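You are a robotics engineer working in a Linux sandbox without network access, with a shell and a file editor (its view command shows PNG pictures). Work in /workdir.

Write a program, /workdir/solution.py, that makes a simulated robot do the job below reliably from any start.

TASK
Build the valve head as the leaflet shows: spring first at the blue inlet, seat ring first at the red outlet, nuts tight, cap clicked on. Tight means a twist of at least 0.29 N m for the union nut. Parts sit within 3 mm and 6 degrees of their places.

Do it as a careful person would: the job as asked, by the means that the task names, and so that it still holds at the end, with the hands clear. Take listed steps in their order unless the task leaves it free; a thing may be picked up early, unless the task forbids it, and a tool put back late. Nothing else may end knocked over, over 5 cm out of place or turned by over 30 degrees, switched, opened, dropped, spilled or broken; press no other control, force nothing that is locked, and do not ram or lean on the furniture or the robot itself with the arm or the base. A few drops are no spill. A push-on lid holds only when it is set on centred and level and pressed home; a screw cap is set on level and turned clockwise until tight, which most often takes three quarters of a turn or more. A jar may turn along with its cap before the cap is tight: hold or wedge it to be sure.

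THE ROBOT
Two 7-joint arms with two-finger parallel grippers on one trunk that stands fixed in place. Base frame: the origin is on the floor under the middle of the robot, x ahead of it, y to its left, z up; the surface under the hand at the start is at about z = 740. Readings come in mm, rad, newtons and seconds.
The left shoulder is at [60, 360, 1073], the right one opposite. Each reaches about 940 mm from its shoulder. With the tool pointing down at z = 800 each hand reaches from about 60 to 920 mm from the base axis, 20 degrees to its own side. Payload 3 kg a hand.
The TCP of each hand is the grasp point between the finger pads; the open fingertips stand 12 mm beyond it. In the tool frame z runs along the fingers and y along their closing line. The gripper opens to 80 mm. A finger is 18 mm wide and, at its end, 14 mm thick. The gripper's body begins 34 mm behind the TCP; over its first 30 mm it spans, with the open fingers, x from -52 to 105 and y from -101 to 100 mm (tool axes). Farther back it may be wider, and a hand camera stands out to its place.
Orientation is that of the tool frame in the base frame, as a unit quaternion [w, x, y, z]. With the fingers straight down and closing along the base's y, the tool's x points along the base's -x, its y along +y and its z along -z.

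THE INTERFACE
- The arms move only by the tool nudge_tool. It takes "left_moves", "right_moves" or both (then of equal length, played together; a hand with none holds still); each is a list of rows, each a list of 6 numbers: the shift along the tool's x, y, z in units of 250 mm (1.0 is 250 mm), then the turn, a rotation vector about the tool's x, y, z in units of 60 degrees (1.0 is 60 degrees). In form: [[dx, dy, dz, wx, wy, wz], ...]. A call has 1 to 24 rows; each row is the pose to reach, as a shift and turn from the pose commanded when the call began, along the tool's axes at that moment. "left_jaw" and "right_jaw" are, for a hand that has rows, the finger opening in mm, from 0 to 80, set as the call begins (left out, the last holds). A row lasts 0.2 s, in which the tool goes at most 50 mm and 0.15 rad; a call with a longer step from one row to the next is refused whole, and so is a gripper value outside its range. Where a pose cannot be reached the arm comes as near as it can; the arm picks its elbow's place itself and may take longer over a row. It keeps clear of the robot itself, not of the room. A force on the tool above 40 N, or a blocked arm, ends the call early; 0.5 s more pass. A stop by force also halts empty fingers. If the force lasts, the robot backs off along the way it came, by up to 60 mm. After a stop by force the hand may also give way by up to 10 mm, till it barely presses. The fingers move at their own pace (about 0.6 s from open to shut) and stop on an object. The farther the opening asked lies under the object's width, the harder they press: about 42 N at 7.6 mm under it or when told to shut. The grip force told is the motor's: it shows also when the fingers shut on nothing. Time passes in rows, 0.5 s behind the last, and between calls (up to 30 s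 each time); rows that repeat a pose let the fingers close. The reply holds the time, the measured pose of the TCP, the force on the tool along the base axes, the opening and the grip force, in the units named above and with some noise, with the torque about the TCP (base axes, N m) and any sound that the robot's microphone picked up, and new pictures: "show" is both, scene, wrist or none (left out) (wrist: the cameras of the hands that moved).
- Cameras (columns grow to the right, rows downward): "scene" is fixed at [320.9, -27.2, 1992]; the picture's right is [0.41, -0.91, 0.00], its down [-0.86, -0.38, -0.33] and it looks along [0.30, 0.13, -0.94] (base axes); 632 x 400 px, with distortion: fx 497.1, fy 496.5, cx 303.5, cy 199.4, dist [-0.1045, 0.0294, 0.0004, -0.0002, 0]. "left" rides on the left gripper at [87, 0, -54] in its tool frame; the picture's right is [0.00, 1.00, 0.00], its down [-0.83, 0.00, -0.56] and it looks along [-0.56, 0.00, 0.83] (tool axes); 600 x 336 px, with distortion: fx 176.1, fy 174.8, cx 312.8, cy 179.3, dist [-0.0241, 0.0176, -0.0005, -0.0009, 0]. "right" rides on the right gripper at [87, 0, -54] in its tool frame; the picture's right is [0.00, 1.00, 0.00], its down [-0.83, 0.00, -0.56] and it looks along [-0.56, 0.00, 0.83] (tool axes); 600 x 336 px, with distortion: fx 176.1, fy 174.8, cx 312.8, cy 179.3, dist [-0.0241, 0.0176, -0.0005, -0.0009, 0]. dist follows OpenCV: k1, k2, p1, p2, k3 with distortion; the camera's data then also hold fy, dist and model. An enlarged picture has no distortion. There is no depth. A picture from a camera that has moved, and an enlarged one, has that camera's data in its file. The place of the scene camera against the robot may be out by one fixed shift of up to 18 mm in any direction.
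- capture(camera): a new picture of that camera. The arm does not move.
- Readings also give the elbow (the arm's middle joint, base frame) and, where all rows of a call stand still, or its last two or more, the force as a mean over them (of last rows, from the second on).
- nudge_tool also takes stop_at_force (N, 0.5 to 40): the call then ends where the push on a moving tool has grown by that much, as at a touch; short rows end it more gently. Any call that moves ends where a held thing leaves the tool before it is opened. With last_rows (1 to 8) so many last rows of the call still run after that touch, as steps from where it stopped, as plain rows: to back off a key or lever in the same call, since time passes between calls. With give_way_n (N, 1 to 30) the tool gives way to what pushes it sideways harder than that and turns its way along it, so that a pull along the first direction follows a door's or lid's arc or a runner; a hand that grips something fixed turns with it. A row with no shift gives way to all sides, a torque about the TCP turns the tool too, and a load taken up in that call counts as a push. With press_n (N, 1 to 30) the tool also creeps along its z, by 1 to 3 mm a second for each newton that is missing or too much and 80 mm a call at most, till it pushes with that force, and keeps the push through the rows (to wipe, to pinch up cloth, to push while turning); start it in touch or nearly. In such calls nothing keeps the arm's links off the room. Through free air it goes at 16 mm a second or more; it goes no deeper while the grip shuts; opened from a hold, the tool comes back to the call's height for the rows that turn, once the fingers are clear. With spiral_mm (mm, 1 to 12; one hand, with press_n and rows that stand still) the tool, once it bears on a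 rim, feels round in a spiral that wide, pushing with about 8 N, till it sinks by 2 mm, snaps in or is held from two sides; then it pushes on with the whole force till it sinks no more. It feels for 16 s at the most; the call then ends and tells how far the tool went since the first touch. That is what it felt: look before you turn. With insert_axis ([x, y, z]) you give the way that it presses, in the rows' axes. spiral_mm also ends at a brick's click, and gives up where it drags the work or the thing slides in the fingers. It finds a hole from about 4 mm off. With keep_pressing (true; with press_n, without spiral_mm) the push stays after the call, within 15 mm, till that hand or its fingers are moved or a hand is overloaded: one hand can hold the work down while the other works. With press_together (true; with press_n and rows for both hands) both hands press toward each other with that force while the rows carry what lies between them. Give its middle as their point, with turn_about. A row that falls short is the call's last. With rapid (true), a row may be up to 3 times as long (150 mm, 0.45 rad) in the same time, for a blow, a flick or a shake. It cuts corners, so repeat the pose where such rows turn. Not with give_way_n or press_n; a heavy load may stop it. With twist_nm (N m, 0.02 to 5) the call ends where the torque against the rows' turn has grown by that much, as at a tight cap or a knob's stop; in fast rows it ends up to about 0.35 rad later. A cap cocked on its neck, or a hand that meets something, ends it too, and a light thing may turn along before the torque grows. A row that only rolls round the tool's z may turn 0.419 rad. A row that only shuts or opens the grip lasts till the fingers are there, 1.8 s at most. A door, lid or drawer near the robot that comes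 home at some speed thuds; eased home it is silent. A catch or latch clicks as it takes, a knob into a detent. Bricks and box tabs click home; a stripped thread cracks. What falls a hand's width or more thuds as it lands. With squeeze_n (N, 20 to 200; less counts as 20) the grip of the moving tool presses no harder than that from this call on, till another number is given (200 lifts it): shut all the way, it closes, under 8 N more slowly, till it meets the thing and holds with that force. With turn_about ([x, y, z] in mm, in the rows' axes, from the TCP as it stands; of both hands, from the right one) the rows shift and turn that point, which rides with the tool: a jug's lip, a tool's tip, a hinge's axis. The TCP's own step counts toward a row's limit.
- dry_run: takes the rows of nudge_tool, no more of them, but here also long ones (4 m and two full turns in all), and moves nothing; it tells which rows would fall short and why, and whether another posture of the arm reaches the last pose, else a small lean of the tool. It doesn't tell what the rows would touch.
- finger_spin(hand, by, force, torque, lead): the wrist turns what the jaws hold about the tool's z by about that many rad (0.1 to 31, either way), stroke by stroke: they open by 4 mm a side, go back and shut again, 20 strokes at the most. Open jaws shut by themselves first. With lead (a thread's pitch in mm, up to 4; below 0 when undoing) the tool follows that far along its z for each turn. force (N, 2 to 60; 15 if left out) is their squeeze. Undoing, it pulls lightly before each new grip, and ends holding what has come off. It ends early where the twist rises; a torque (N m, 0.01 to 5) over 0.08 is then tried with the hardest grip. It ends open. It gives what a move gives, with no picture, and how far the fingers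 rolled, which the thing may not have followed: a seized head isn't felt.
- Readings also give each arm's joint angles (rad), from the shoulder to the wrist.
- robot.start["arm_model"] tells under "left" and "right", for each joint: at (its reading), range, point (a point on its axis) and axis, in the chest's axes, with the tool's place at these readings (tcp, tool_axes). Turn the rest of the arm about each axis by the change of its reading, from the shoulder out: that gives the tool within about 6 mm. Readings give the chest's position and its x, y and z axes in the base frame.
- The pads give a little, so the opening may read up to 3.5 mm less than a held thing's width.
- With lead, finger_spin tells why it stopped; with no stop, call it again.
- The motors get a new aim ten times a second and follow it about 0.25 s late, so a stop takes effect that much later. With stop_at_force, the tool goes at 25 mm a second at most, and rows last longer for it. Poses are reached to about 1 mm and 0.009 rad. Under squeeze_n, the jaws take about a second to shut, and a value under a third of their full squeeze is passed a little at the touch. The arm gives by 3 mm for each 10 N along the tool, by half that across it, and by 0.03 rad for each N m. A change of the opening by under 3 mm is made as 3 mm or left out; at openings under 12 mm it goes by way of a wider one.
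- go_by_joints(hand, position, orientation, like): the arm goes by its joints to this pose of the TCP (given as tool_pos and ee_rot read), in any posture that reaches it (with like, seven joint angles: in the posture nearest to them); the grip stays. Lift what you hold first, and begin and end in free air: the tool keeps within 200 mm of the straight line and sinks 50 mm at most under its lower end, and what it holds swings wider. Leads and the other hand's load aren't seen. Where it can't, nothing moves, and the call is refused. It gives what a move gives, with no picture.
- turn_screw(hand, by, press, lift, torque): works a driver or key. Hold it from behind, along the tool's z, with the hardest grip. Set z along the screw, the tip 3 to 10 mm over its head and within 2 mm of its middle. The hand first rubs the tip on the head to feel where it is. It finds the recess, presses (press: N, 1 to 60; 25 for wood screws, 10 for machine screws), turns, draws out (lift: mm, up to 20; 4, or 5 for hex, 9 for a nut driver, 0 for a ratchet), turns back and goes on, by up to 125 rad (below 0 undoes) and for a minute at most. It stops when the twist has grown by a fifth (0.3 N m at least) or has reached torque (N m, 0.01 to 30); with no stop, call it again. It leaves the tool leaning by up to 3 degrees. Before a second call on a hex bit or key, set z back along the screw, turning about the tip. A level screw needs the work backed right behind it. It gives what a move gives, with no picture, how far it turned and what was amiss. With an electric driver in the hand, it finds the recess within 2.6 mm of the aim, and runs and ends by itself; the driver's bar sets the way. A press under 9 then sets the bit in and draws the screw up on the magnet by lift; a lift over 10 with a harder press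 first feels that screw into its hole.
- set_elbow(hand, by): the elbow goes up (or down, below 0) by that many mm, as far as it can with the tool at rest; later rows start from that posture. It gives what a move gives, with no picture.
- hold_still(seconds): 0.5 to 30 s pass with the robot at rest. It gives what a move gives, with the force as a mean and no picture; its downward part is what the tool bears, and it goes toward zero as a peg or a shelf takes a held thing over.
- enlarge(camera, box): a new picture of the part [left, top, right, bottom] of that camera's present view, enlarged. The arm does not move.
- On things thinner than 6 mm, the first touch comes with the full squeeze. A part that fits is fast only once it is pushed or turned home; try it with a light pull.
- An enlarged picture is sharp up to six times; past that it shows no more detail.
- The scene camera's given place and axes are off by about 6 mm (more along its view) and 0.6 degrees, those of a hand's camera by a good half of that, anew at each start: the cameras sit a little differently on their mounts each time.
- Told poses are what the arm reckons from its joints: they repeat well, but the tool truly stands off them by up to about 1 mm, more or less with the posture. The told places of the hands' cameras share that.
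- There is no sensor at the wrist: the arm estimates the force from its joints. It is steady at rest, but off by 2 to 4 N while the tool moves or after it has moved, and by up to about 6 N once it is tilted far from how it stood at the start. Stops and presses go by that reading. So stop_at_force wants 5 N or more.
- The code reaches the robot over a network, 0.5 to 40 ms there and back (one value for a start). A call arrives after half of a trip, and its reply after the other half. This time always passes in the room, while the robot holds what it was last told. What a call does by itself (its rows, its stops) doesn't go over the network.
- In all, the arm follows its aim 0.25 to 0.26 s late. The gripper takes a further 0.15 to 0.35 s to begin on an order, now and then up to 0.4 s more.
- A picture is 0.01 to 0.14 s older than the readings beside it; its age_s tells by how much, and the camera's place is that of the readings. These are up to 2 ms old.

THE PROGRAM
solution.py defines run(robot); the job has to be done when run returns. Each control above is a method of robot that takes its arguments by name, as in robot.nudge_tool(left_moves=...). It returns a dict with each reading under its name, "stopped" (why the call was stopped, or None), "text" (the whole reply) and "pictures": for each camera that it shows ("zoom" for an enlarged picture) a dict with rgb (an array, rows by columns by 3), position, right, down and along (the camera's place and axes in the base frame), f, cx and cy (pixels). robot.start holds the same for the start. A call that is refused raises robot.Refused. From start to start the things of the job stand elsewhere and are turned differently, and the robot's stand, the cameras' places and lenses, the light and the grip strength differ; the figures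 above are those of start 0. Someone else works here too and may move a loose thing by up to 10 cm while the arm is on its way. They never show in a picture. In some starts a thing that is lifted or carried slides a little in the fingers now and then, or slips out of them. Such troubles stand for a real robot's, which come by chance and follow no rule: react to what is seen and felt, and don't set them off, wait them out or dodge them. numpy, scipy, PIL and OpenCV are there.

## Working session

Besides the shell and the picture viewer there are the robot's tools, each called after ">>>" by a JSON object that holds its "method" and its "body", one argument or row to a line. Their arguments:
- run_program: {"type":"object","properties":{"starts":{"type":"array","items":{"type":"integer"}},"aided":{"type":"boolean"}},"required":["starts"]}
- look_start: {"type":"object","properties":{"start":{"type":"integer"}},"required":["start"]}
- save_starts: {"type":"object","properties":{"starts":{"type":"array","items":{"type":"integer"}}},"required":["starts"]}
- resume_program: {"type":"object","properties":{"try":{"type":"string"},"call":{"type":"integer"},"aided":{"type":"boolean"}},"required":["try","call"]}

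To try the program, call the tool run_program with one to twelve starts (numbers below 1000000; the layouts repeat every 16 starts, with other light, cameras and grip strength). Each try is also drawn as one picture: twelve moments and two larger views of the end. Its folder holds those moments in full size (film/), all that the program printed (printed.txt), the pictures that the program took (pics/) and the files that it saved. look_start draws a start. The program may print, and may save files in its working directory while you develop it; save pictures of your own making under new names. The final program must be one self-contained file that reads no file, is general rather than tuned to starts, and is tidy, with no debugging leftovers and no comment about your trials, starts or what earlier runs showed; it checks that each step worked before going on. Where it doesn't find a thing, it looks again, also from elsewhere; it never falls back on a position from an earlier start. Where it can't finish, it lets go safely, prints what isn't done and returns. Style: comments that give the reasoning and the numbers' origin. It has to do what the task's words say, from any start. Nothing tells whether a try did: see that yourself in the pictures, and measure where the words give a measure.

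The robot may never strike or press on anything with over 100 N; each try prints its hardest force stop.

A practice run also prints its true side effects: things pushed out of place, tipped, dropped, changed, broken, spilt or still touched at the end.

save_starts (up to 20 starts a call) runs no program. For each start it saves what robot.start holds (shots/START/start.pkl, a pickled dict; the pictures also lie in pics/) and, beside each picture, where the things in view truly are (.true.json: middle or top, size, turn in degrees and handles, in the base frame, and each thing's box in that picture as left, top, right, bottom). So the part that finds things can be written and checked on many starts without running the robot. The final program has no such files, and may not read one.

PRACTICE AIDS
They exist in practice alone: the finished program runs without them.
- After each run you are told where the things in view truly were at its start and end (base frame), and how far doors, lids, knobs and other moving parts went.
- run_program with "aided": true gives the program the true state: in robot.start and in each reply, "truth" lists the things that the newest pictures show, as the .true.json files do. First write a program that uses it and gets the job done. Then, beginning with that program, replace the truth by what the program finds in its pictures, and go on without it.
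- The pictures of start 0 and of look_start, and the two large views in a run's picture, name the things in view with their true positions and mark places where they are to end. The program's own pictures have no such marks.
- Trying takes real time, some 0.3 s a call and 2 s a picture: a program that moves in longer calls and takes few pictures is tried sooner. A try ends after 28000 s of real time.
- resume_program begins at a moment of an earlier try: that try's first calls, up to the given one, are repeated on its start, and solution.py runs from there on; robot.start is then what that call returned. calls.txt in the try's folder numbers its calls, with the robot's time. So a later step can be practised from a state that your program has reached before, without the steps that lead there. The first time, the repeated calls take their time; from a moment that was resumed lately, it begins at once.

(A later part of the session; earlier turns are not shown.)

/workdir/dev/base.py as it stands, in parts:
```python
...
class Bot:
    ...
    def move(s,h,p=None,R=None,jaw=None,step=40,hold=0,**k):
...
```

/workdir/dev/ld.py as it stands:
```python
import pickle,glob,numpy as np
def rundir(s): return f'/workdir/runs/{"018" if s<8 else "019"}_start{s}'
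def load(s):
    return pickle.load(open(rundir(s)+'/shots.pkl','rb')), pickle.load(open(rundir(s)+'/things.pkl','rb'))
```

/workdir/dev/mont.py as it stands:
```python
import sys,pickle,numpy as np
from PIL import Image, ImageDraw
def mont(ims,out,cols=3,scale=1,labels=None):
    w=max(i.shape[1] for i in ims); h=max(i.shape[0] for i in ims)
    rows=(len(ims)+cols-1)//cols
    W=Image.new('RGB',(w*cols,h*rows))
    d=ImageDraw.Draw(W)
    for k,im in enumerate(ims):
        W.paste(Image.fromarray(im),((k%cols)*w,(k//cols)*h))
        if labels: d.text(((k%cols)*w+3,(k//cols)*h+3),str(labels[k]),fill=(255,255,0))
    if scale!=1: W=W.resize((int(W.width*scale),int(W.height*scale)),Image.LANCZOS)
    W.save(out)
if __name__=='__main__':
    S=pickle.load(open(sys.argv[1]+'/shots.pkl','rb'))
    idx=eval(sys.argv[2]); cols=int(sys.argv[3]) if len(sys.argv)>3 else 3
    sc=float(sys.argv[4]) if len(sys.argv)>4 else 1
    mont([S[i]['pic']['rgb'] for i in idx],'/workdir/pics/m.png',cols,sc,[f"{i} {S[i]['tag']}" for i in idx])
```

View /workdir/pics/m.png

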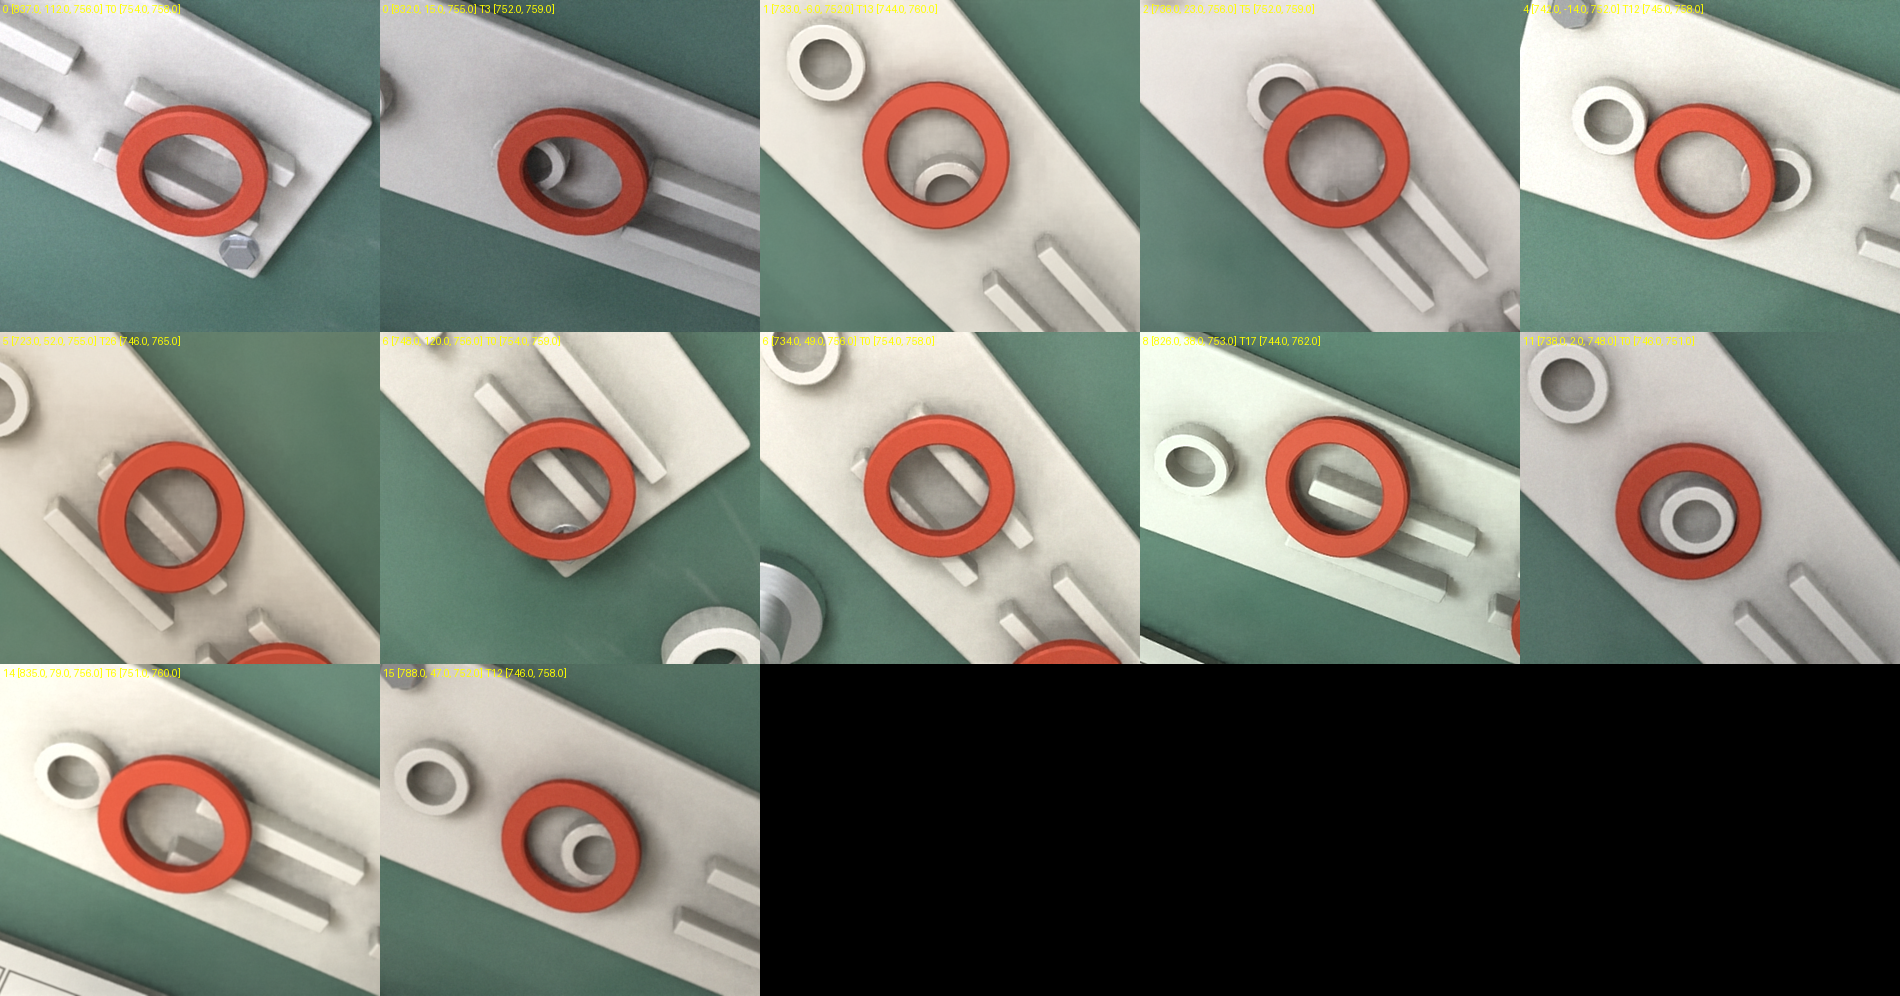

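```bash
cd /workdir; python -c "
import sys; sys.path.insert(0,'dev')
from ld import *; from mont import mont
import cv2
ims=[];lab=[]
for s in (0,1,2,3):
    S,T=load(s)
    G=[t for t in T if t['name']=='valve spring']; sh=[x for x in S if x['tag']=='valve spring']
    for k,t in enumerate(G):
        ims.append(cv2.resize(sh[k]['pic']['rgb'][86:246,220:380],None,fx=2.8,fy=2.8,interpolation=cv2.INTER_CUBIC)); lab.append(f'{s} {t[\"centre\"]} yaw {t[\"yaw\"]} {t[\"size\"]}')
mont(ims,'pics/m.png',4,1,lab)
S=pickle.load(open('runs/011_start2/shots.pkl','rb')); print([(i,s['tag']) for i,s in enumerate(S)][:14])
S=pickle.load(open('runs/006_start2/shots.pkl','rb')); print([(i,s['tag']) for i,s in enumerate(S)])
"
```

```text
[(0, 'valve spring'), (1, 'held'), (2, 'port blue'), (3, 'above'), (4, 'in'), (5, 'after'), (6, 'seat ring'), (7, 'held'), (8, 'port red'), (9, 'above'), (10, 'in'), (11, 'after'), (12, 'valve ball'), (13, 'held')]
[(0, 'port'), (1, 'port'), (2, 'port'), (3, 'port'), (4, 'port'), (5, 'port'), (6, 'port'), (7, 'port'), (8, 'port'), (9, 'port'), (10, 'port'), (11, 'port2'), (12, 'port2'), (13, 'body'), (14, 'body'), (15, 'body'), (16, 'valve spring'), (17, 'valve spring'), (18, 'valve spring'), (19, 'seat ring'), (20, 'seat ring'), (21, 'seat ring'), (22, 'valve ball'), (23, 'valve ball'), (24, 'valve ball'), (25, 'barbed hose tail'), (26, 'barbed hose tail'), (27, 'barbed hose tail'), (28, 'union nut'), (29, 'union nut'), (30, 'union nut'), (31, 'filling nozzle'), (32, 'filling nozzle'), (33, 'filling nozzle'), (34, 'nozzle cap'), (35, 'nozzle cap'), (36, 'nozzle cap'), (37, 'red gasket'), (38, 'red gasket'), (39, 'red gasket')]
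```

View /workdir/pics/m.png

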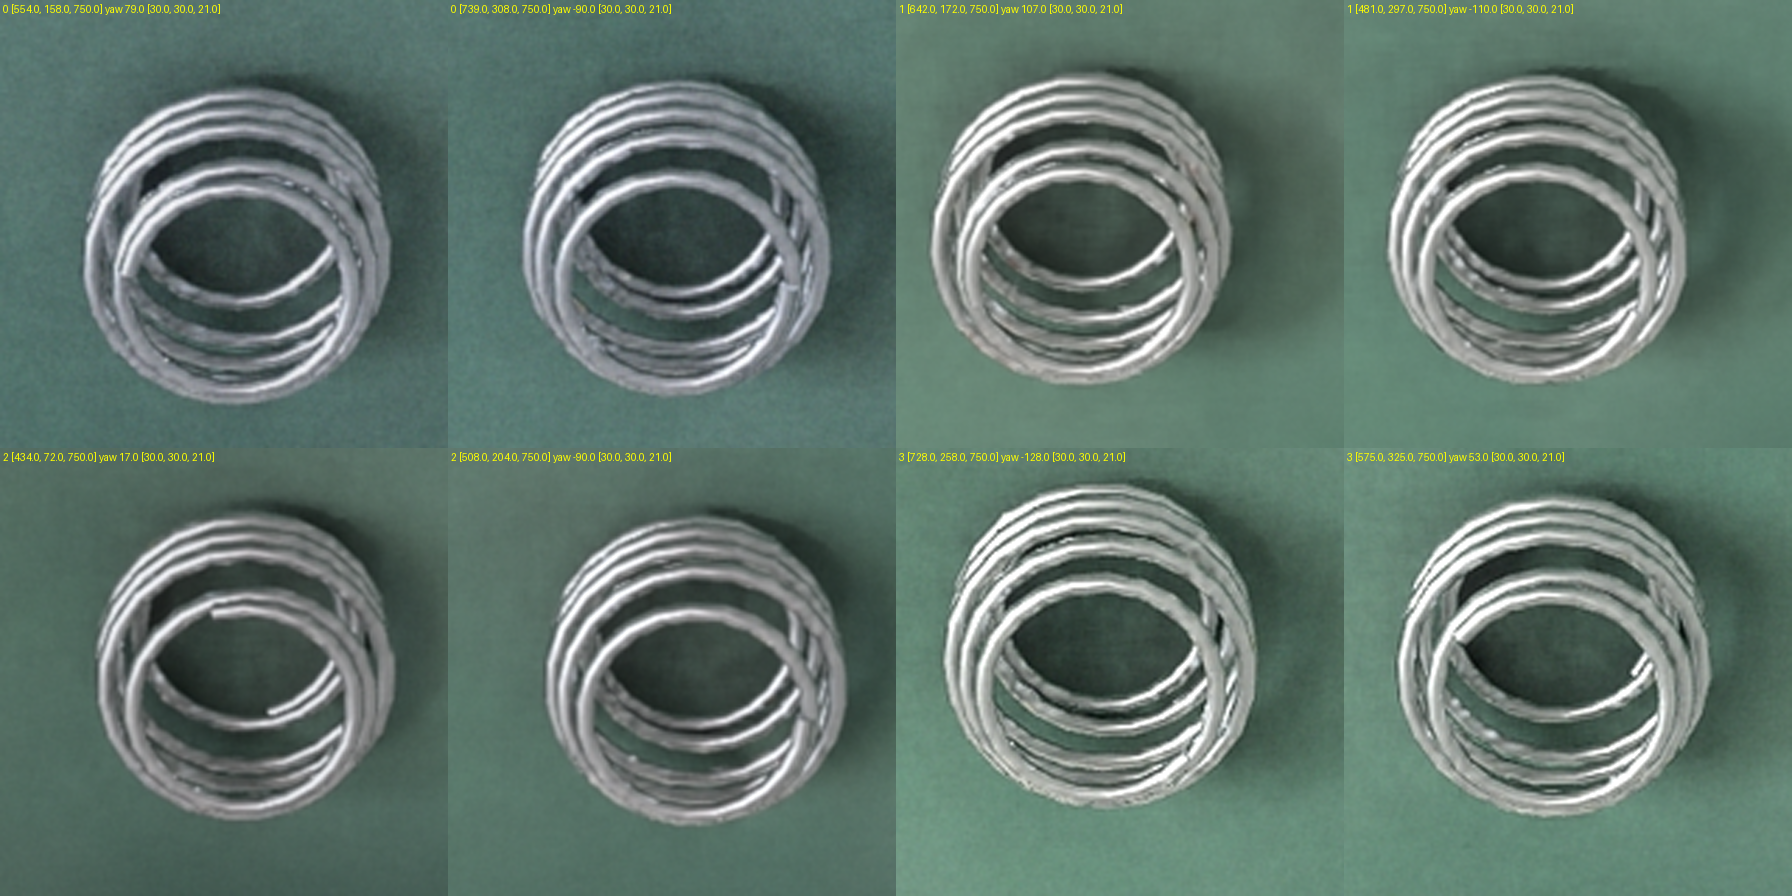

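```bash
cd /workdir; cat > dev/hx.py <<'EOF'
import sys; sys.path.insert(0,'/workdir/dev')
from ld import *
import cv2
from scipy.optimize import minimize
from mont import mont
data=[]
for s in range(16):
    S,T=load(s)
    G=[t for t in T if t['name']=='valve spring']; sh=[x for x in S if x['tag']=='valve spring']
    for t,x in zip(G,sh):
        p=x['pic']; g=np.sqrt(p['rgb'].astype(np.float32).mean(2)/255)
        r=cv2.GaussianBlur(g,(0,0),1.3)-cv2.GaussianBlur(g,(0,0),3.5)
        A=np.array([p['right'],p['down'],p['along']]).T
        data.append(dict(r=r,A=A,c=np.array(p['position']),f=p['f'],cx=p['cx'],cy=p['cy'],P=np.r_[t['centre'][:2],740.],yaw=np.radians(t['yaw']),rgb=p['rgb'],off=np.zeros(2),s=s))
def proj(d,X):
    q=(X-d['c'])@d['A']; return np.stack([d['cx']+d['f']*q[...,0]/q[...,2],d['cy']+d['f']*q[...,1]/q[...,2]],-1)
def samp(im,uv):
    from scipy.ndimage import map_coordinates
    return map_coordinates(im,[uv[...,1],uv[...,0]],order=1)
t=np.linspace(0,1,220)
def helix(m,yaw,hand):
    N,ph,r0,r1,pw,zk=m
    a=yaw+ph+hand*2*np.pi*N*(t-1)
    r=r0+(r1-r0)*np.sin(np.pi*t)**pw
    z=1+19*(t-zk*np.sin(2*np.pi*t)/(2*np.pi))
    return np.c_[r*np.cos(a),r*np.sin(a),z]
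def align(X,d,rng,st):
    g=np.mgrid[-rng:rng+.01:st,-rng:rng+.01:st].reshape(2,-1).T+d['off']
    sc=samp(d['r'],proj(d,X[None]+d['P']+np.c_[g,0*g[:,0]][:,None])).mean(1)
    return sc.max(),g[sc.argmax()]
if __name__=='__main__':
    res=[]
    for hand in (1,-1):
        for N in (4,4.5,5,5.5):
            for ph in (0,np.pi):
                m=[N,ph,10.7,14,1,0]
                res.append((np.mean([align(helix(m,d['yaw'],hand),d,6,.5)[0] for d in data[:10]]),hand,m))
    res.sort(key=lambda x:-x[0]); print(res[:4])
    _,hand,m=res[0]
    for it in range(5):
        for d in data: d['off']=align(helix(m,d['yaw'],hand),d,*((6,.4) if it==0 else (1,.1)))[1]
        f=lambda m:-np.mean([samp(d['r'],proj(d,helix(m,d['yaw'],hand)+d['P']+np.r_[d['off'],0])).mean() for d in data])
        o=minimize(f,m,method='Nelder-Mead',options=dict(initial_simplex=np.vstack([m,m+np.diag([.1,.2,.4,.4,.3,.2])]),maxfev=400)); m=o.x; print(m.round(3),o.fun)
    ims=[]
    for d in data[:8]:
        im=cv2.resize(d['rgb'][86:246,220:380],None,fx=2.8,fy=2.8,interpolation=cv2.INTER_CUBIC)
        for u in proj(d,helix(m,d['yaw'],hand)+d['P']+np.r_[d['off'],0]): cv2.circle(im,(int((u[0]-220+.5)*2.8),int((u[1]-86+.5)*2.8)),2,(255,0,0),-1)
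        ims.append(im)
    mont(ims,'pics/m.png',4); print([d['off'].round(1).tolist() for d in data])
EOF
python dev/hx.py
```

```text
[(np.float32(0.029122576), 1, [5, 0, 10.7, 14, 1, 0]), (np.float32(0.027841067), 1, [4, 0, 10.7, 14, 1, 0]), (np.float32(0.027813032), 1, [5, 3.141592653589793, 10.7, 14, 1, 0]), (np.float32(0.027752947), 1, [5.5, 0, 10.7, 14, 1, 0])]
[ 5.155  0.042 10.257 14.316  0.981 -0.08 ] -0.03302578628063202
[ 5.194  0.08  10.129 14.298  0.945 -0.059] -0.03540487214922905
[ 5.225  0.116 10.067 14.293  0.94  -0.048] -0.03561633452773094
[ 5.226  0.119 10.065 14.285  0.937 -0.037] -0.03570672497153282
[ 5.226  0.119 10.051 14.282  0.931 -0.037] -0.035707637667655945
[[2.8, 1.0], [2.4, -0.3], [0.7, -4.9], [0.8, -3.7], [0.0, 1.2], [0.7, 1.6], [-1.4, -2.6], [-0.4, -1.7], [3.1, -2.1], [2.8, -1.2], [6.7, -5.0], [5.5, -5.2], [-0.5, -3.3], [-0.4, -3.1], [0.3, 3.5], [0.2, 3.2], [0.0, 0.1], [-1.0, -0.5], [0.8, -0.3], [0.4, -1.2], [2.4, 2.2], [2.2, 2.1], [5.4, -5.1], [5.7, -4.9], [-2.2, -3.6], [-1.9, -2.7], [2.6, -2.9], [2.2, -3.2], [-0.8, -5.2], [-3.6, -3.1], [6.3, -0.5], [6.0, -0.5]]
```

View /workdir/pics/m.png

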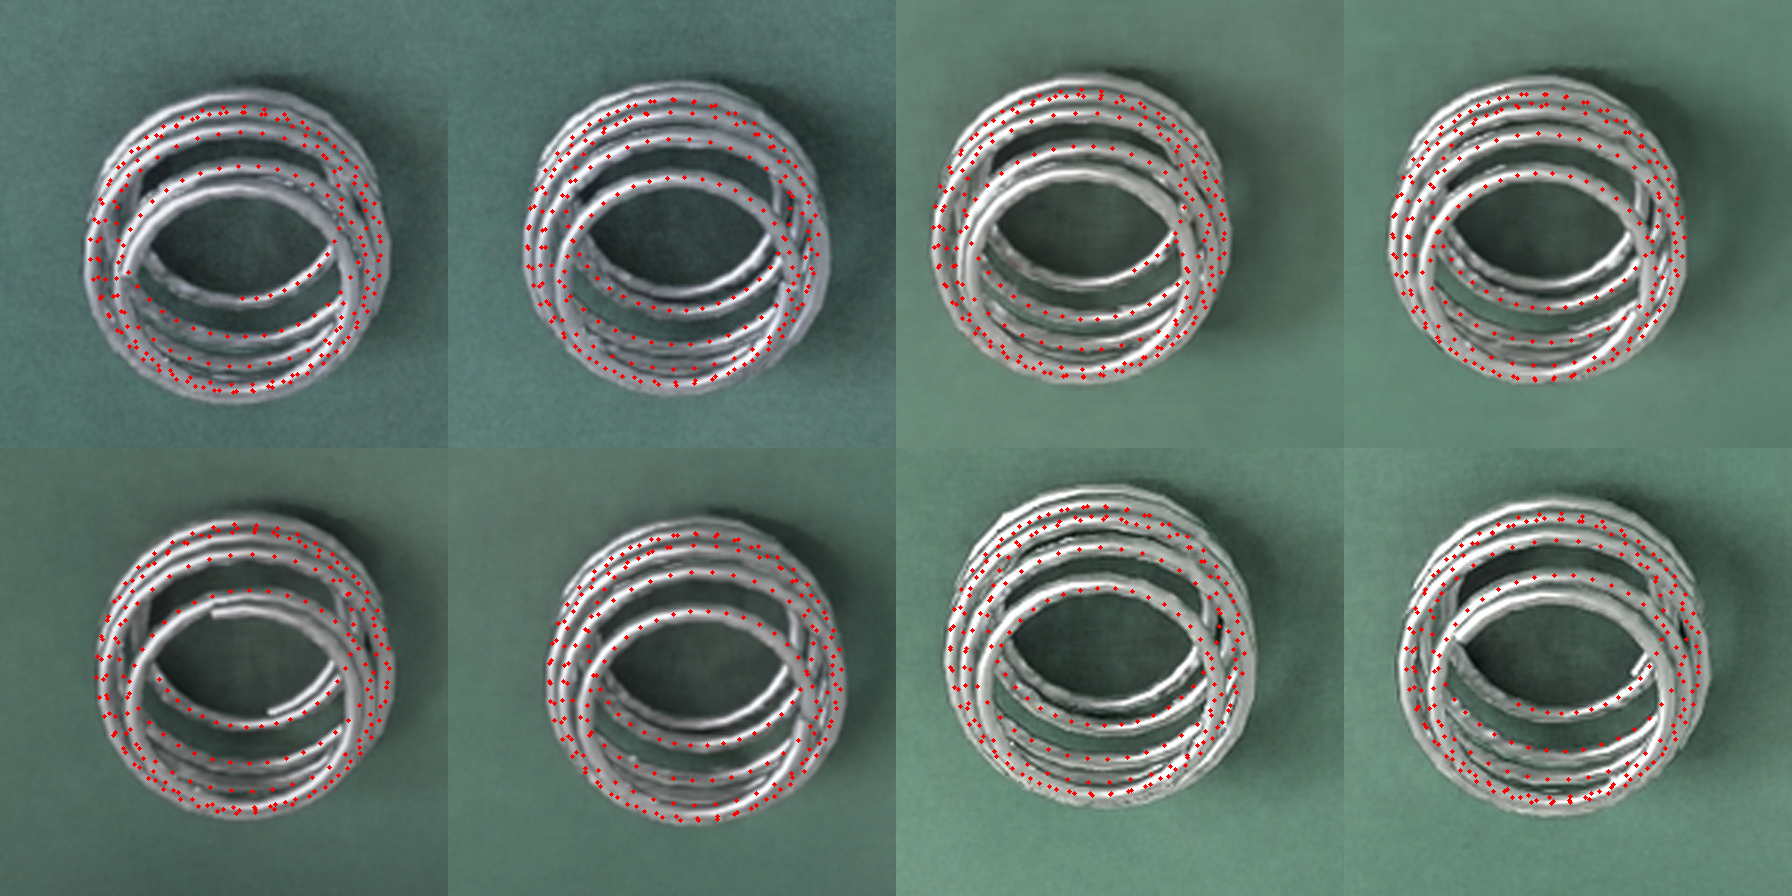

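```bash
cd /workdir; cat > dev/hx2.py <<'EOF'
from hx import *
import hx
def helix(m,yaw,N):
    k=np.linspace(0,.5,6); r=np.interp(np.minimum(t,1-t),k,m[:6]); zz=np.interp(np.minimum(t,1-t),k,np.r_[m[6:11],10.5]); z=np.where(t<.5,zz,21-zz)
    a=yaw+2*np.pi*N*t
    return np.c_[r*np.cos(a),r*np.sin(a),z]
D=data[:16]
for N in (5.5,6.5):
    m=np.array([10,11,12.5,13.5,14,14.2,1,2.4,4.2,6.3,8.4])
    for d in D: d['off']=np.zeros(2); d['P'][2]=740
    for it in range(5):
        for d in D:
            best=None; z0=d['P'][2]; ray=d['P']+np.r_[d['off'],10]-d['c']; ray/=ray[2]; P0=d['P'].copy()
            for dz in ((0,) if it<1 else (-2,-1,0,1,2)):
                d['P']=P0+ray*dz
                sc,o=align(helix(m,d['yaw'],N),d,*((8,.4) if it==0 else (.8,.1)))
                if best is None or sc>best[0]: best=(sc,o,d['P'])
            d['off']=best[1]; d['P']=best[2]
        f=lambda m:-np.mean([samp(d['r'],proj(d,helix(m,d['yaw'],N)+d['P']+np.r_[d['off'],0])).mean() for d in D])
        o=minimize(f,m,method='Powell',options=dict(maxfev=500,direc=np.eye(11)*.3)); m=o.x
    print(N,m.round(2),o.fun,[round(d['P'][2]-740) for d in D])
    ims=[]
    for d in D[:4]:
        im=cv2.resize(d['rgb'][86:246,220:380],None,fx=2.8,fy=2.8,interpolation=cv2.INTER_CUBIC)
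        for u in proj(d,helix(m,d['yaw'],N)+d['P']+np.r_[d['off'],0]): cv2.circle(im,(int((u[0]-220+.5)*2.8),int((u[1]-86+.5)*2.8)),2,(255,0,0),-1)
        ims.append(im)
    if N==5.5: all_=ims
mont(all_+ims,'/workdir/pics/m.png',4)
EOF
cd dev; python hx2.py
```

```text
5.5 [ 9.68 10.82 10.95 13.62 13.84 14.73  2.87  3.83  6.42  6.9  10.39] -0.038838193 [0, 3, -6, -2, -5, -2, 5, 2, -4, -4, 6, 3, 3, -1, 0, 1]
6.5 [10.33 10.47 11.77 13.95 13.97 14.09  0.82  0.88  3.16  5.12  7.63] -0.04866036 [2, 2, -4, -4, -5, -3, 3, 3, -5, -5, 5, 5, 1, -1, 2, 1]
```

View /workdir/pics/m.png

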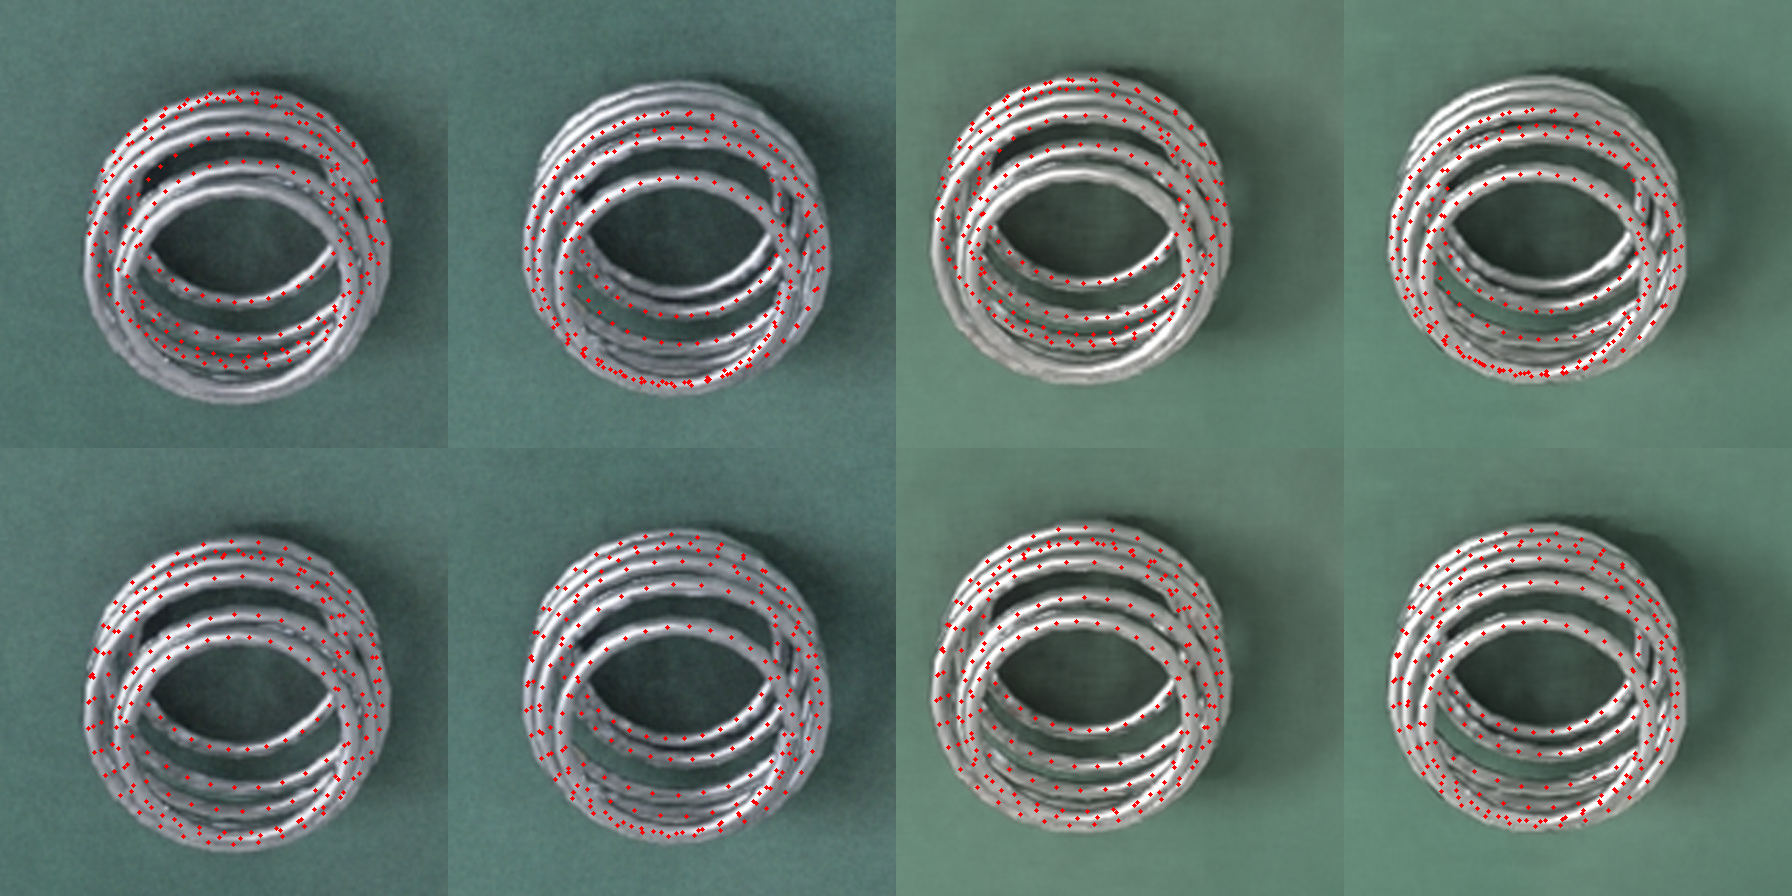

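```bash
mkdir -p /workdir/src; cd /workdir; cat > src/a_vision.py <<'EOF'
import itertools

import cv2
import numpy as np
from scipy import ndimage
from scipy.optimize import least_squares
from scipy.spatial.transform import Rotation

EX, EY, UP = np.eye(3)


def turn(degrees):
    """Rotation matrix (or a stack of them) from a rotation vector in degrees."""
    return Rotation.from_rotvec(np.asarray(degrees, float), degrees=True).as_matrix()


def turn_of(matrix):
    """Rotation vector in degrees of a rotation matrix."""
    return Rotation.from_matrix(matrix).as_rotvec(degrees=True)


def turn_onto(a, b):
    """The shortest rotation that takes the unit vector a onto b."""
    axis = np.cross(a, b)
    return turn(unit(axis) * angle(a, b))


def norm(v):
    return np.linalg.norm(v, axis=-1)


def unit(v):
    return v / np.maximum(norm(v), 1e-9)[..., None]


def angle(a, b):
    return float(np.degrees(np.arccos(np.clip(unit(a) @ unit(b), -1, 1))))


def level(v):
    """A vector without its height."""
    return v * np.array([1.0, 1.0, 0.0])


def heading(v):
    return float(np.degrees(np.arctan2(v[1], v[0])))


def toward(degrees):
    return turn(UP * degrees) @ EX


def circle(radius, height, count):
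    """Points and tangents of a level circle about the z axis."""
    a = np.arange(count) * 2 * np.pi / count
    c, s = np.cos(a), np.sin(a)
    return np.c_[radius * c, radius * s, np.full(count, height)], np.c_[-s, c, 0 * a]


# ---------------------------------------------------------------- the parts' shapes

class Turned:
    """A part that is round about its z axis, with the origin half way up.

    `section` is its half section as (radius, height over the foot), anticlockwise; a third
    number marks the corners that show as a circle in a picture.
    """
    feature = "edge"
    CELL = 0.25

    def __init__(self, name, colour, section):
        self.name, self.colour = name, colour
        corners = np.array([c[:2] for c in section], float)
        self.radius, self.height = corners.max(0)
        drawn = np.zeros((int(self.height / self.CELL) + 9, int(self.radius / self.CELL) + 9), np.uint8)
        cv2.fillPoly(drawn, [np.round(corners / self.CELL + [0, 4]).astype(np.int32)], 1)
        # Pared by half a millimetre, so that a surface does not hide its own edges.
        self.solid = cv2.erode(drawn, np.ones((5, 5), np.uint8)) > 0
        corners -= [0, self.height / 2]
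        rims = [circle(r, z, max(16, int(2.2 * r))) for (r, z), c in zip(corners, section) if len(c) > 2]
        self.rim, self.rim_along = map(np.vstack, zip(*rims))
        self.walls, skin, facing = [], [], []
        for (r0, z0), (r1, z1) in zip(corners, np.roll(corners, -1, 0)):
            if z1 - z0 > 5 and abs(r1 - r0) < 1:
                self.walls += [((r0 + r1) / 2, z) for z in np.arange(z0 + 1.5, z1 - 1, 3)]
            if np.hypot(r1 - r0, z1 - z0) > 3 and r0 + r1 > 0:
                skin.append(circle((r0 + r1) / 2, (z0 + z1) / 2, 12)[0])
                facing.append(unit(circle(z1 - z0, r0 - r1, 12)[0]))
        self.skin, self.facing = np.vstack(skin), np.vstack(facing)

    def outline(self, eye):
        """Points and tangents of the lines to be expected from `eye` (own frame)."""
        points, along = [self.rim], [self.rim_along]
        for r, z in self.walls:
            if np.hypot(*eye[:2]) > 2 * r:
                a = np.arctan2(eye[1], eye[0]) + np.array([1, -1]) * np.arccos(r / np.hypot(*eye[:2]))
                points.append(np.c_[r * np.cos(a), r * np.sin(a), [z, z]])
                along.append([UP, UP])
        return np.vstack(points), np.vstack(along)

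    def surface(self, eye):
        """Points and normals on its larger faces."""
        return self.skin, self.facing

    def contains(self, points):
        col = (np.hypot(points[..., 0], points[..., 1]) / self.CELL + 0.5).astype(int)
        row = ((points[..., 2] + self.height / 2) / self.CELL + 4.5).astype(int)
        return self.solid[row.clip(0, len(self.solid) - 1), col.clip(0, self.solid.shape[1] - 1)]


class Ball:
    name, colour, feature, radius, height = "ball", "dark", "edge", 11.0, 22.0

    def outline(self, eye):
        sine = self.radius / norm(eye)
        points, along = circle(self.radius * np.sqrt(1 - sine ** 2), self.radius * sine, 40)
        frame = turn_onto(UP, unit(eye))
        return points @ frame.T, along @ frame.T

    def surface(self, eye):
        points = circle(8.0, 7.5, 12)[0] @ turn_onto(UP, unit(eye)).T
        return points, unit(points)

    def contains(self, points):
        return norm(points) < self.radius - 0.5


class Spring:
    """A barrel spring of 6.5 turns. Its wire shows as a bright line, not as two edges."""
    name, colour, feature, radius, height = "spring", "wire", "line", 15.0, 21.0

    def __init__(self):
        t = np.linspace(0, 6.5, 170)
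        r = np.interp(np.minimum(t, 6.5 - t), [0.9, 2.0], [10.35, 14.05])
        z = np.interp(t, [0.7, 5.8], [-9.6, 9.6])
        self.wire = np.c_[r * np.cos(2 * np.pi * t), r * np.sin(2 * np.pi * t), z]
        self.along = unit(np.gradient(self.wire, axis=0))

    def outline(self, eye):
        return self.wire, self.along

    def surface(self, eye):
        return self.wire[::5], unit(eye - self.wire[::5])

    def contains(self, points):
        return np.zeros(points.shape[:-1], bool)


class Fingers:
    """The two fingers in the tool frame, as things that hide what lies behind them."""

    def __init__(self, gap):
        self.gap = gap

    def contains(self, points):
        side = np.abs(points[..., 1]) - self.gap / 2
        return (np.abs(points[..., 0]) < 10) & (side > 0.3) & (side < 25) & (points[..., 2] < 13)


# The sizes were measured in enlarged pictures of the parts, to about 0.1 mm.
SPRING, BALL = Spring(), Ball()
RING = Turned("seat ring", "white", [
    (7.4, 1.7, 1), (8.9, 0), (14.3, 0), (15, 0.9, 1), (15, 11.1, 1), (14.3, 12), (8.9, 12), (7.4, 10.3, 1)])
GASKET = Turned("gasket", "red", [
    (11.9, 0.6, 1), (12.4, 0), (17.4, 0), (18, 0.6, 1), (18, 3.4, 1), (17.4, 4), (12.4, 4), (11.9, 3.4, 1)])
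TAIL = Turned("hose tail", "metal", [
    (6.9, 0, 1), (17.9, 0, 1), (17.9, 7, 1), (10.1, 7, 1), (10.1, 40), (9, 44.4, 1), (8.5, 45), (6.9, 44.8, 1)])
NOZZLE = Turned("nozzle", "metal", [
    (3.9, 0, 1), (17.9, 0, 1), (17.9, 7, 1), (9.5, 7, 1), (9.5, 25, 1), (6, 28), (5.9, 52.8, 1), (5.2, 54),
    (3.9, 53.8, 1)])
NUT = Turned("union nut", "metal", [
    (22.3, 0, 1), (26, 0), (27, 1, 1), (27, 17), (26.1, 18, 1), (11.45, 17.6, 1), (11.45, 14), (22.3, 14)])
CAP = Turned("cap", "yellow", [
    (6.4, 0, 1), (9.5, 0, 1), (9.5, 18.3, 1), (8.1, 20, 1), (0, 20), (0, 15.5), (6.4, 15.5)])
PORT = Turned("port", "metal", [
    (5.85, 0), (22, 0), (22, 25), (22.01, 38), (22, 65.1), (21.3, 66, 1), (19.5, 66, 1), (18.4, 64.8, 1), (18.4, 60),
    (16.6, 60, 1), (15.4, 58.8, 1), (15.4, 14), (5.85, 14)])
PORT.walls = []         # its polished side mirrors the mat and shows no outline
LOOSE = (SPRING, RING, BALL, GASKET, TAIL, NOZZLE, NUT, CAP)


class Thing:
    """A shape at a place: its middle and its axes in the base frame, and how well it matched."""

    def __init__(self, shape, at, axes=np.eye(3), score=0.0):
        self.shape, self.at, self.axes, self.score = shape, np.array(at, float), axes, score

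    @property
    def axis(self):
        return self.axes[:, 2]

    @property
    def tilt(self):
        return angle(self.axis, UP)

    def own(self, points):
        return (points - self.at) @ self.axes

    def placed(self, points):
        return points @ self.axes.T + self.at


# ---------------------------------------------------------------- pictures

class View:
    """An enlarged picture (it has no distortion) and the camera that took it."""

    def __init__(self, picture, mount, fingers):
        self.rgb, self.f = picture["rgb"], picture["f"]
        self.middle = np.array([picture["cx"], picture["cy"]])
        u, _, vt = np.linalg.svd(np.c_[picture["right"], picture["down"], picture["along"]])
        self.told = np.array(picture["position"], float), u @ vt
        self.fingers, self.fields = fingers, {}
        self.correct(mount)

    def correct(self, mount):
        """Apply the camera's error on its mount: shift (mm) and turn (degrees) in its own axes."""
        at, axes = self.told
        self.eye, self.axes = at + axes @ mount[:3], axes @ turn(mount[3:])

    def pixel(self, points):
        q = (points - self.eye) @ self.axes
        return self.middle + self.f * q[..., :2] / np.maximum(q[..., 2:], 1.0)

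    def shows(self, points, margin=2):
        p = self.pixel(points)
        return ((p > margin) & (p < np.array(self.rgb.shape[1::-1]) - 1 - margin)).all(-1)

    def scale(self, point):
        """Pixels to the millimetre at that point."""
        return self.f / max((point - self.eye) @ self.axes[:, 2], 1.0)

    def sample(self, image, points):
        """The image's values at a (rows, columns, 3) array of points."""
        return cv2.remap(image, self.pixel(points).astype(np.float32), None, cv2.INTER_LINEAR)

    def unhidden(self, points, things):
        """Which points are in the picture, with none of the things and no finger before them."""
        rays = points[:, None] + unit(self.eye - points)[:, None] * np.arange(0.8, 64, 1.2)[:, None]
        seen = self.shows(points)
        for thing in (*things, self.fingers):
            seen &= ~thing.shape.contains(thing.own(rays)).any(1)
        return seen

    def lines(self, feature):
        """Thin lines of weight 0 to 1 as complex numbers, with twice their normal's angle.

        Doubling the angle makes light-to-dark and dark-to-light alike, as it must be for
        polished metal, and lets unordered clutter cancel out.
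        """
        image = cv2.GaussianBlur(np.sqrt(self.rgb.astype(np.float32) / 255 + 0.02), (0, 0), 0.9)
        if feature == "edge":
            square = ((cv2.Sobel(image, -1, 1, 0) + 1j * cv2.Sobel(image, -1, 0, 1)) ** 2).mean(2) / 64
            strength, slope = np.sqrt(np.abs(square)), np.sqrt(square) * 2e4
            thin = cv2.Canny(slope.real.astype(np.int16), slope.imag.astype(np.int16), 30, 30, L2gradient=True) > 0
        else:
            grey = cv2.GaussianBlur(image.mean(2), (0, 0), 0.7)
            xx, yy, xy = (cv2.Sobel(grey, -1, *order) / 4 for order in ((2, 0), (0, 2), (1, 1)))
            square = -(xx - yy + 2j * xy)
            strength = np.maximum(np.abs(square) - xx - yy, 0) / 2 * (xx + yy < 0)
            across = np.exp(0.5j * np.angle(square))
            rows, cols = np.indices(grey.shape, np.float32)
            thin = np.all([strength >= cv2.remap(strength, cols + s * across.real, rows + s * across.imag,
                                                 cv2.INTER_LINEAR) for s in (1, -1)], axis=0)
        grain = np.percentile(np.sqrt(np.abs(square)) if feature == "edge" else np.abs(square), 30)
        weight = np.clip((strength - 2 * grain) / max(4 * grain, 0.008), 0, 1)
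        return thin * weight * np.exp(1j * np.angle(square))

    def field(self, feature, blur):
        """The lines smeared by about `blur` pixels, scaled so that a clear one peaks at 1."""
        step = max(0, round(2 * np.log2(blur / 0.9)))
        if feature not in self.fields:
            lines = self.lines(feature)
            self.fields[feature] = np.dstack([lines.real, lines.imag]).astype(np.float32)
        if (feature, step) not in self.fields:
            sigma = 0.9 * 2 ** (step / 2)
            self.fields[feature, step] = cv2.GaussianBlur(self.fields[feature], (0, 0), sigma) * 2.5 * sigma
        return self.fields[feature, step]


class Matcher:
    """Scores small moves of a thing: the share of its visible outline that the views confirm."""

    def __init__(self, thing, views, others=()):
        self.thing, self.seen = thing, []
        for view in views:
            points, along = thing.shape.outline(thing.own(view.eye))
            points, along = thing.placed(points), along @ thing.axes.T
            keep = view.unhidden(points, [thing, *others])
            if keep.sum() >= 12:
                points = points[keep]
                x, y = unit(view.pixel(points + 0.05 * along[keep]) - view.pixel(points)).T
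                self.seen.append((view, points - thing.at, np.c_[y * y - x * x, -2 * x * y]))

    def scores(self, moves, blur):
        """`moves` are rows of a shift (mm) and a turn about the middle (degrees); blur in mm."""
        total, count = np.zeros(len(moves)), 1e-9
        turns = turn(moves[:, 3:]).transpose(0, 2, 1) if moves[:, 3:].any() else np.eye(3)
        for view, points, normal in self.seen:
            field = view.field(self.thing.shape.feature, blur * view.scale(self.thing.at))
            found = view.sample(field, points @ turns + (self.thing.at + moves[:, :3])[:, None])
            total += np.minimum((found * normal).sum(2), 1).sum(1)
            count += len(points)
        return total / count

    def moved(self, move, score):
        return Thing(self.thing.shape, self.thing.at + move[:3], turn(move[3:]) @ self.thing.axes, float(score))


def shifts(*vectors):
    return [np.r_[v, 0, 0, 0] for v in vectors]


def turns(*vectors):
    return [np.r_[0, 0, 0, v] for v in vectors]


def search(thing, views, reach, others=(), plane=(EX, EY), step=0.8):
    """The best match on a grid of places round the thing; a spring is also tried all round."""
    ticks = np.arange(-round(reach / step), round(reach / step) + 1) * step
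    grid = np.array(list(itertools.product(ticks, ticks))) @ np.array(shifts(*plane))
    best = []
    for spin in range(0, 360, 30 if thing.shape is SPRING else 360):
        matcher = Matcher(Thing(thing.shape, thing.at, thing.axes @ turn(UP * spin)), views, others)
        scores = matcher.scores(grid, 0.7 * step)
        best.append(matcher.moved(grid[scores.argmax()], scores.max()))
    return max(best, key=lambda t: t.score)


def refine(thing, views, freedoms=(), others=(), plane=(EX, EY)):
    """Climb to the best match near the thing, in the plane and along the further freedoms.

    Each freedom is a move of the size by which the thing may be off. Random moves are drawn
    round the best ones so far, which copes with freedoms that look much alike in a picture.
    """
    moves = shifts(*(0.6 * v for v in plane)) + list(freedoms)
    if thing.shape is SPRING:
        moves += turns(12 * thing.axis)
    moves = np.array(moves)
    dice = np.random.default_rng(0)
    spread = np.eye(len(moves))
    for blur in (0.7, 0.4, 0.22):
        matcher, middle = Matcher(thing, views, others), np.zeros(len(moves))
        for _ in range(4):
            trials = dice.multivariate_normal(middle, spread, 40 * len(moves))
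            best = trials[np.argsort(-matcher.scores(trials @ moves, blur))[:len(trials) // 7]]
            spread = 0.3 * spread + (best - middle).T @ (best - middle) / len(best)
            middle = best.mean(0)
        thing = matcher.moved(middle @ moves, matcher.scores((middle @ moves)[None], 0.3)[0])
    return thing
EOF
cat > dev/vt.py <<'EOF'
import sys,time; sys.path.insert(0,'/workdir/dev')
from ld import *; from mont import mont
exec(open('/workdir/src/a_vision.py').read())
NAMES={'valve spring':SPRING,'valve ball':BALL,'seat ring':RING,'red gasket':GASKET,'barbed hose tail':TAIL,'filling nozzle':NOZZLE,'union nut':NUT,'nozzle cap':CAP}
def qmat(q): return Rotation.from_quat([q[1],q[2],q[3],q[0]]).as_matrix()
def mkview(sh,mount=np.zeros(6)):
    st=sh['state']; h=sh['hand']
    return View(sh['pic'],mount,Thing(Fingers(st[h+'_finger_gap']),st[h+'_tool_pos'],qmat(st[h+'_ee_rot'])))
def draw(v,things,others=(),half=30,size=380,centre=None):
    c=v.pixel(things[0].at if centre is None else centre); k=size/(2*half*v.scale(things[0].at if centre is None else centre))
    M=np.array([[k,0,size/2-k*c[0]],[0,k,size/2-k*c[1]]]); im=cv2.warpAffine(v.rgb,M,(size,size),flags=cv2.INTER_CUBIC)
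    for t in things:
        for _,pts,_ in Matcher(t,[v],others).seen:
            for u in v.pixel(pts+t.at): cv2.circle(im,tuple(np.round((M@np.r_[u,1])*16).astype(int)),20,(255,0,255),-1,cv2.LINE_AA,4)
    return im
def closeups(s):
    S,T=load(s); out=[]; i=9
    for t in T:
        if t['name'] in NAMES:
            n=2 if 'gasket' in t['name'] else 1
            out.append((t,S[i:i+n])); i+=n
    return S,T,out
EOF
cat > dev/t1.py <<'EOF'
from vt import *
s=int(sys.argv[1]); S,T,C=closeups(s); ims=[];lab=[]
for t,sh in C:
    t0=time.time(); v=mkview(sh[0]); shp=NAMES[t['name']]
    th=search(Thing(shp,t['centre']),[v],9); t1=time.time()
    ray=unit(th.at-v.eye)
    th=refine(th,[v],shifts(3*ray)+(turns(8*EX,8*EY) if shp is GASKET else []))
    print(shp.name,(th.at-t['centre']).round(1),round(th.score,2),round(th.tilt),t['tilt'],round(t1-t0,2),round(time.time()-t1,2))
    ims.append(draw(v,[th],half=shp.radius+12+shp.height/8)); lab.append(f'{shp.name} {th.score:.2f}')
mont(ims,'/workdir/pics/m.png',5,1,lab)
EOF
cd dev; python t1.py 5
```

```text
spring [ 3.6 -4.3  4.7] 0.68 0 0 0.08 0.02
ball [ 5.4 -4.7 -0.1] 0.95 0 0 0.03 0.01
seat ring [ 2.3 -4.   5.5] 0.92 0 0 0.02 0.01
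gasket [ 2.9 -4.3  5.5] 0.9 1 0 0.02 0.01
seat ring [ 2.3 -4.9  5.8] 0.93 0 0 0.03 0.01
ball [ 5.2 -6.9 -0.8] 0.96 0 0 0.02 0.01
spring [ 2.3 -5.   6.5] 0.71 0 0 0.06 0.02
gasket [ 2.9 -4.5  5.7] 0.86 30 26 0.02 0.02
hose tail [ 3.2 -3.7  5.5] 0.7 0 0 0.03 0.01
nozzle [ 3.3 -4.4  4.2] 0.78 0 0 0.03 0.01
union nut [ 3.1 -4.4  4.9] 0.72 0 0 0.02 0.01
union nut [ 3.5 -3.9  4.8] 0.72 0 0 0.02 0.01
cap [ 3.4 -4.6  5.6] 0.84 0 0 0.02 0.01
```

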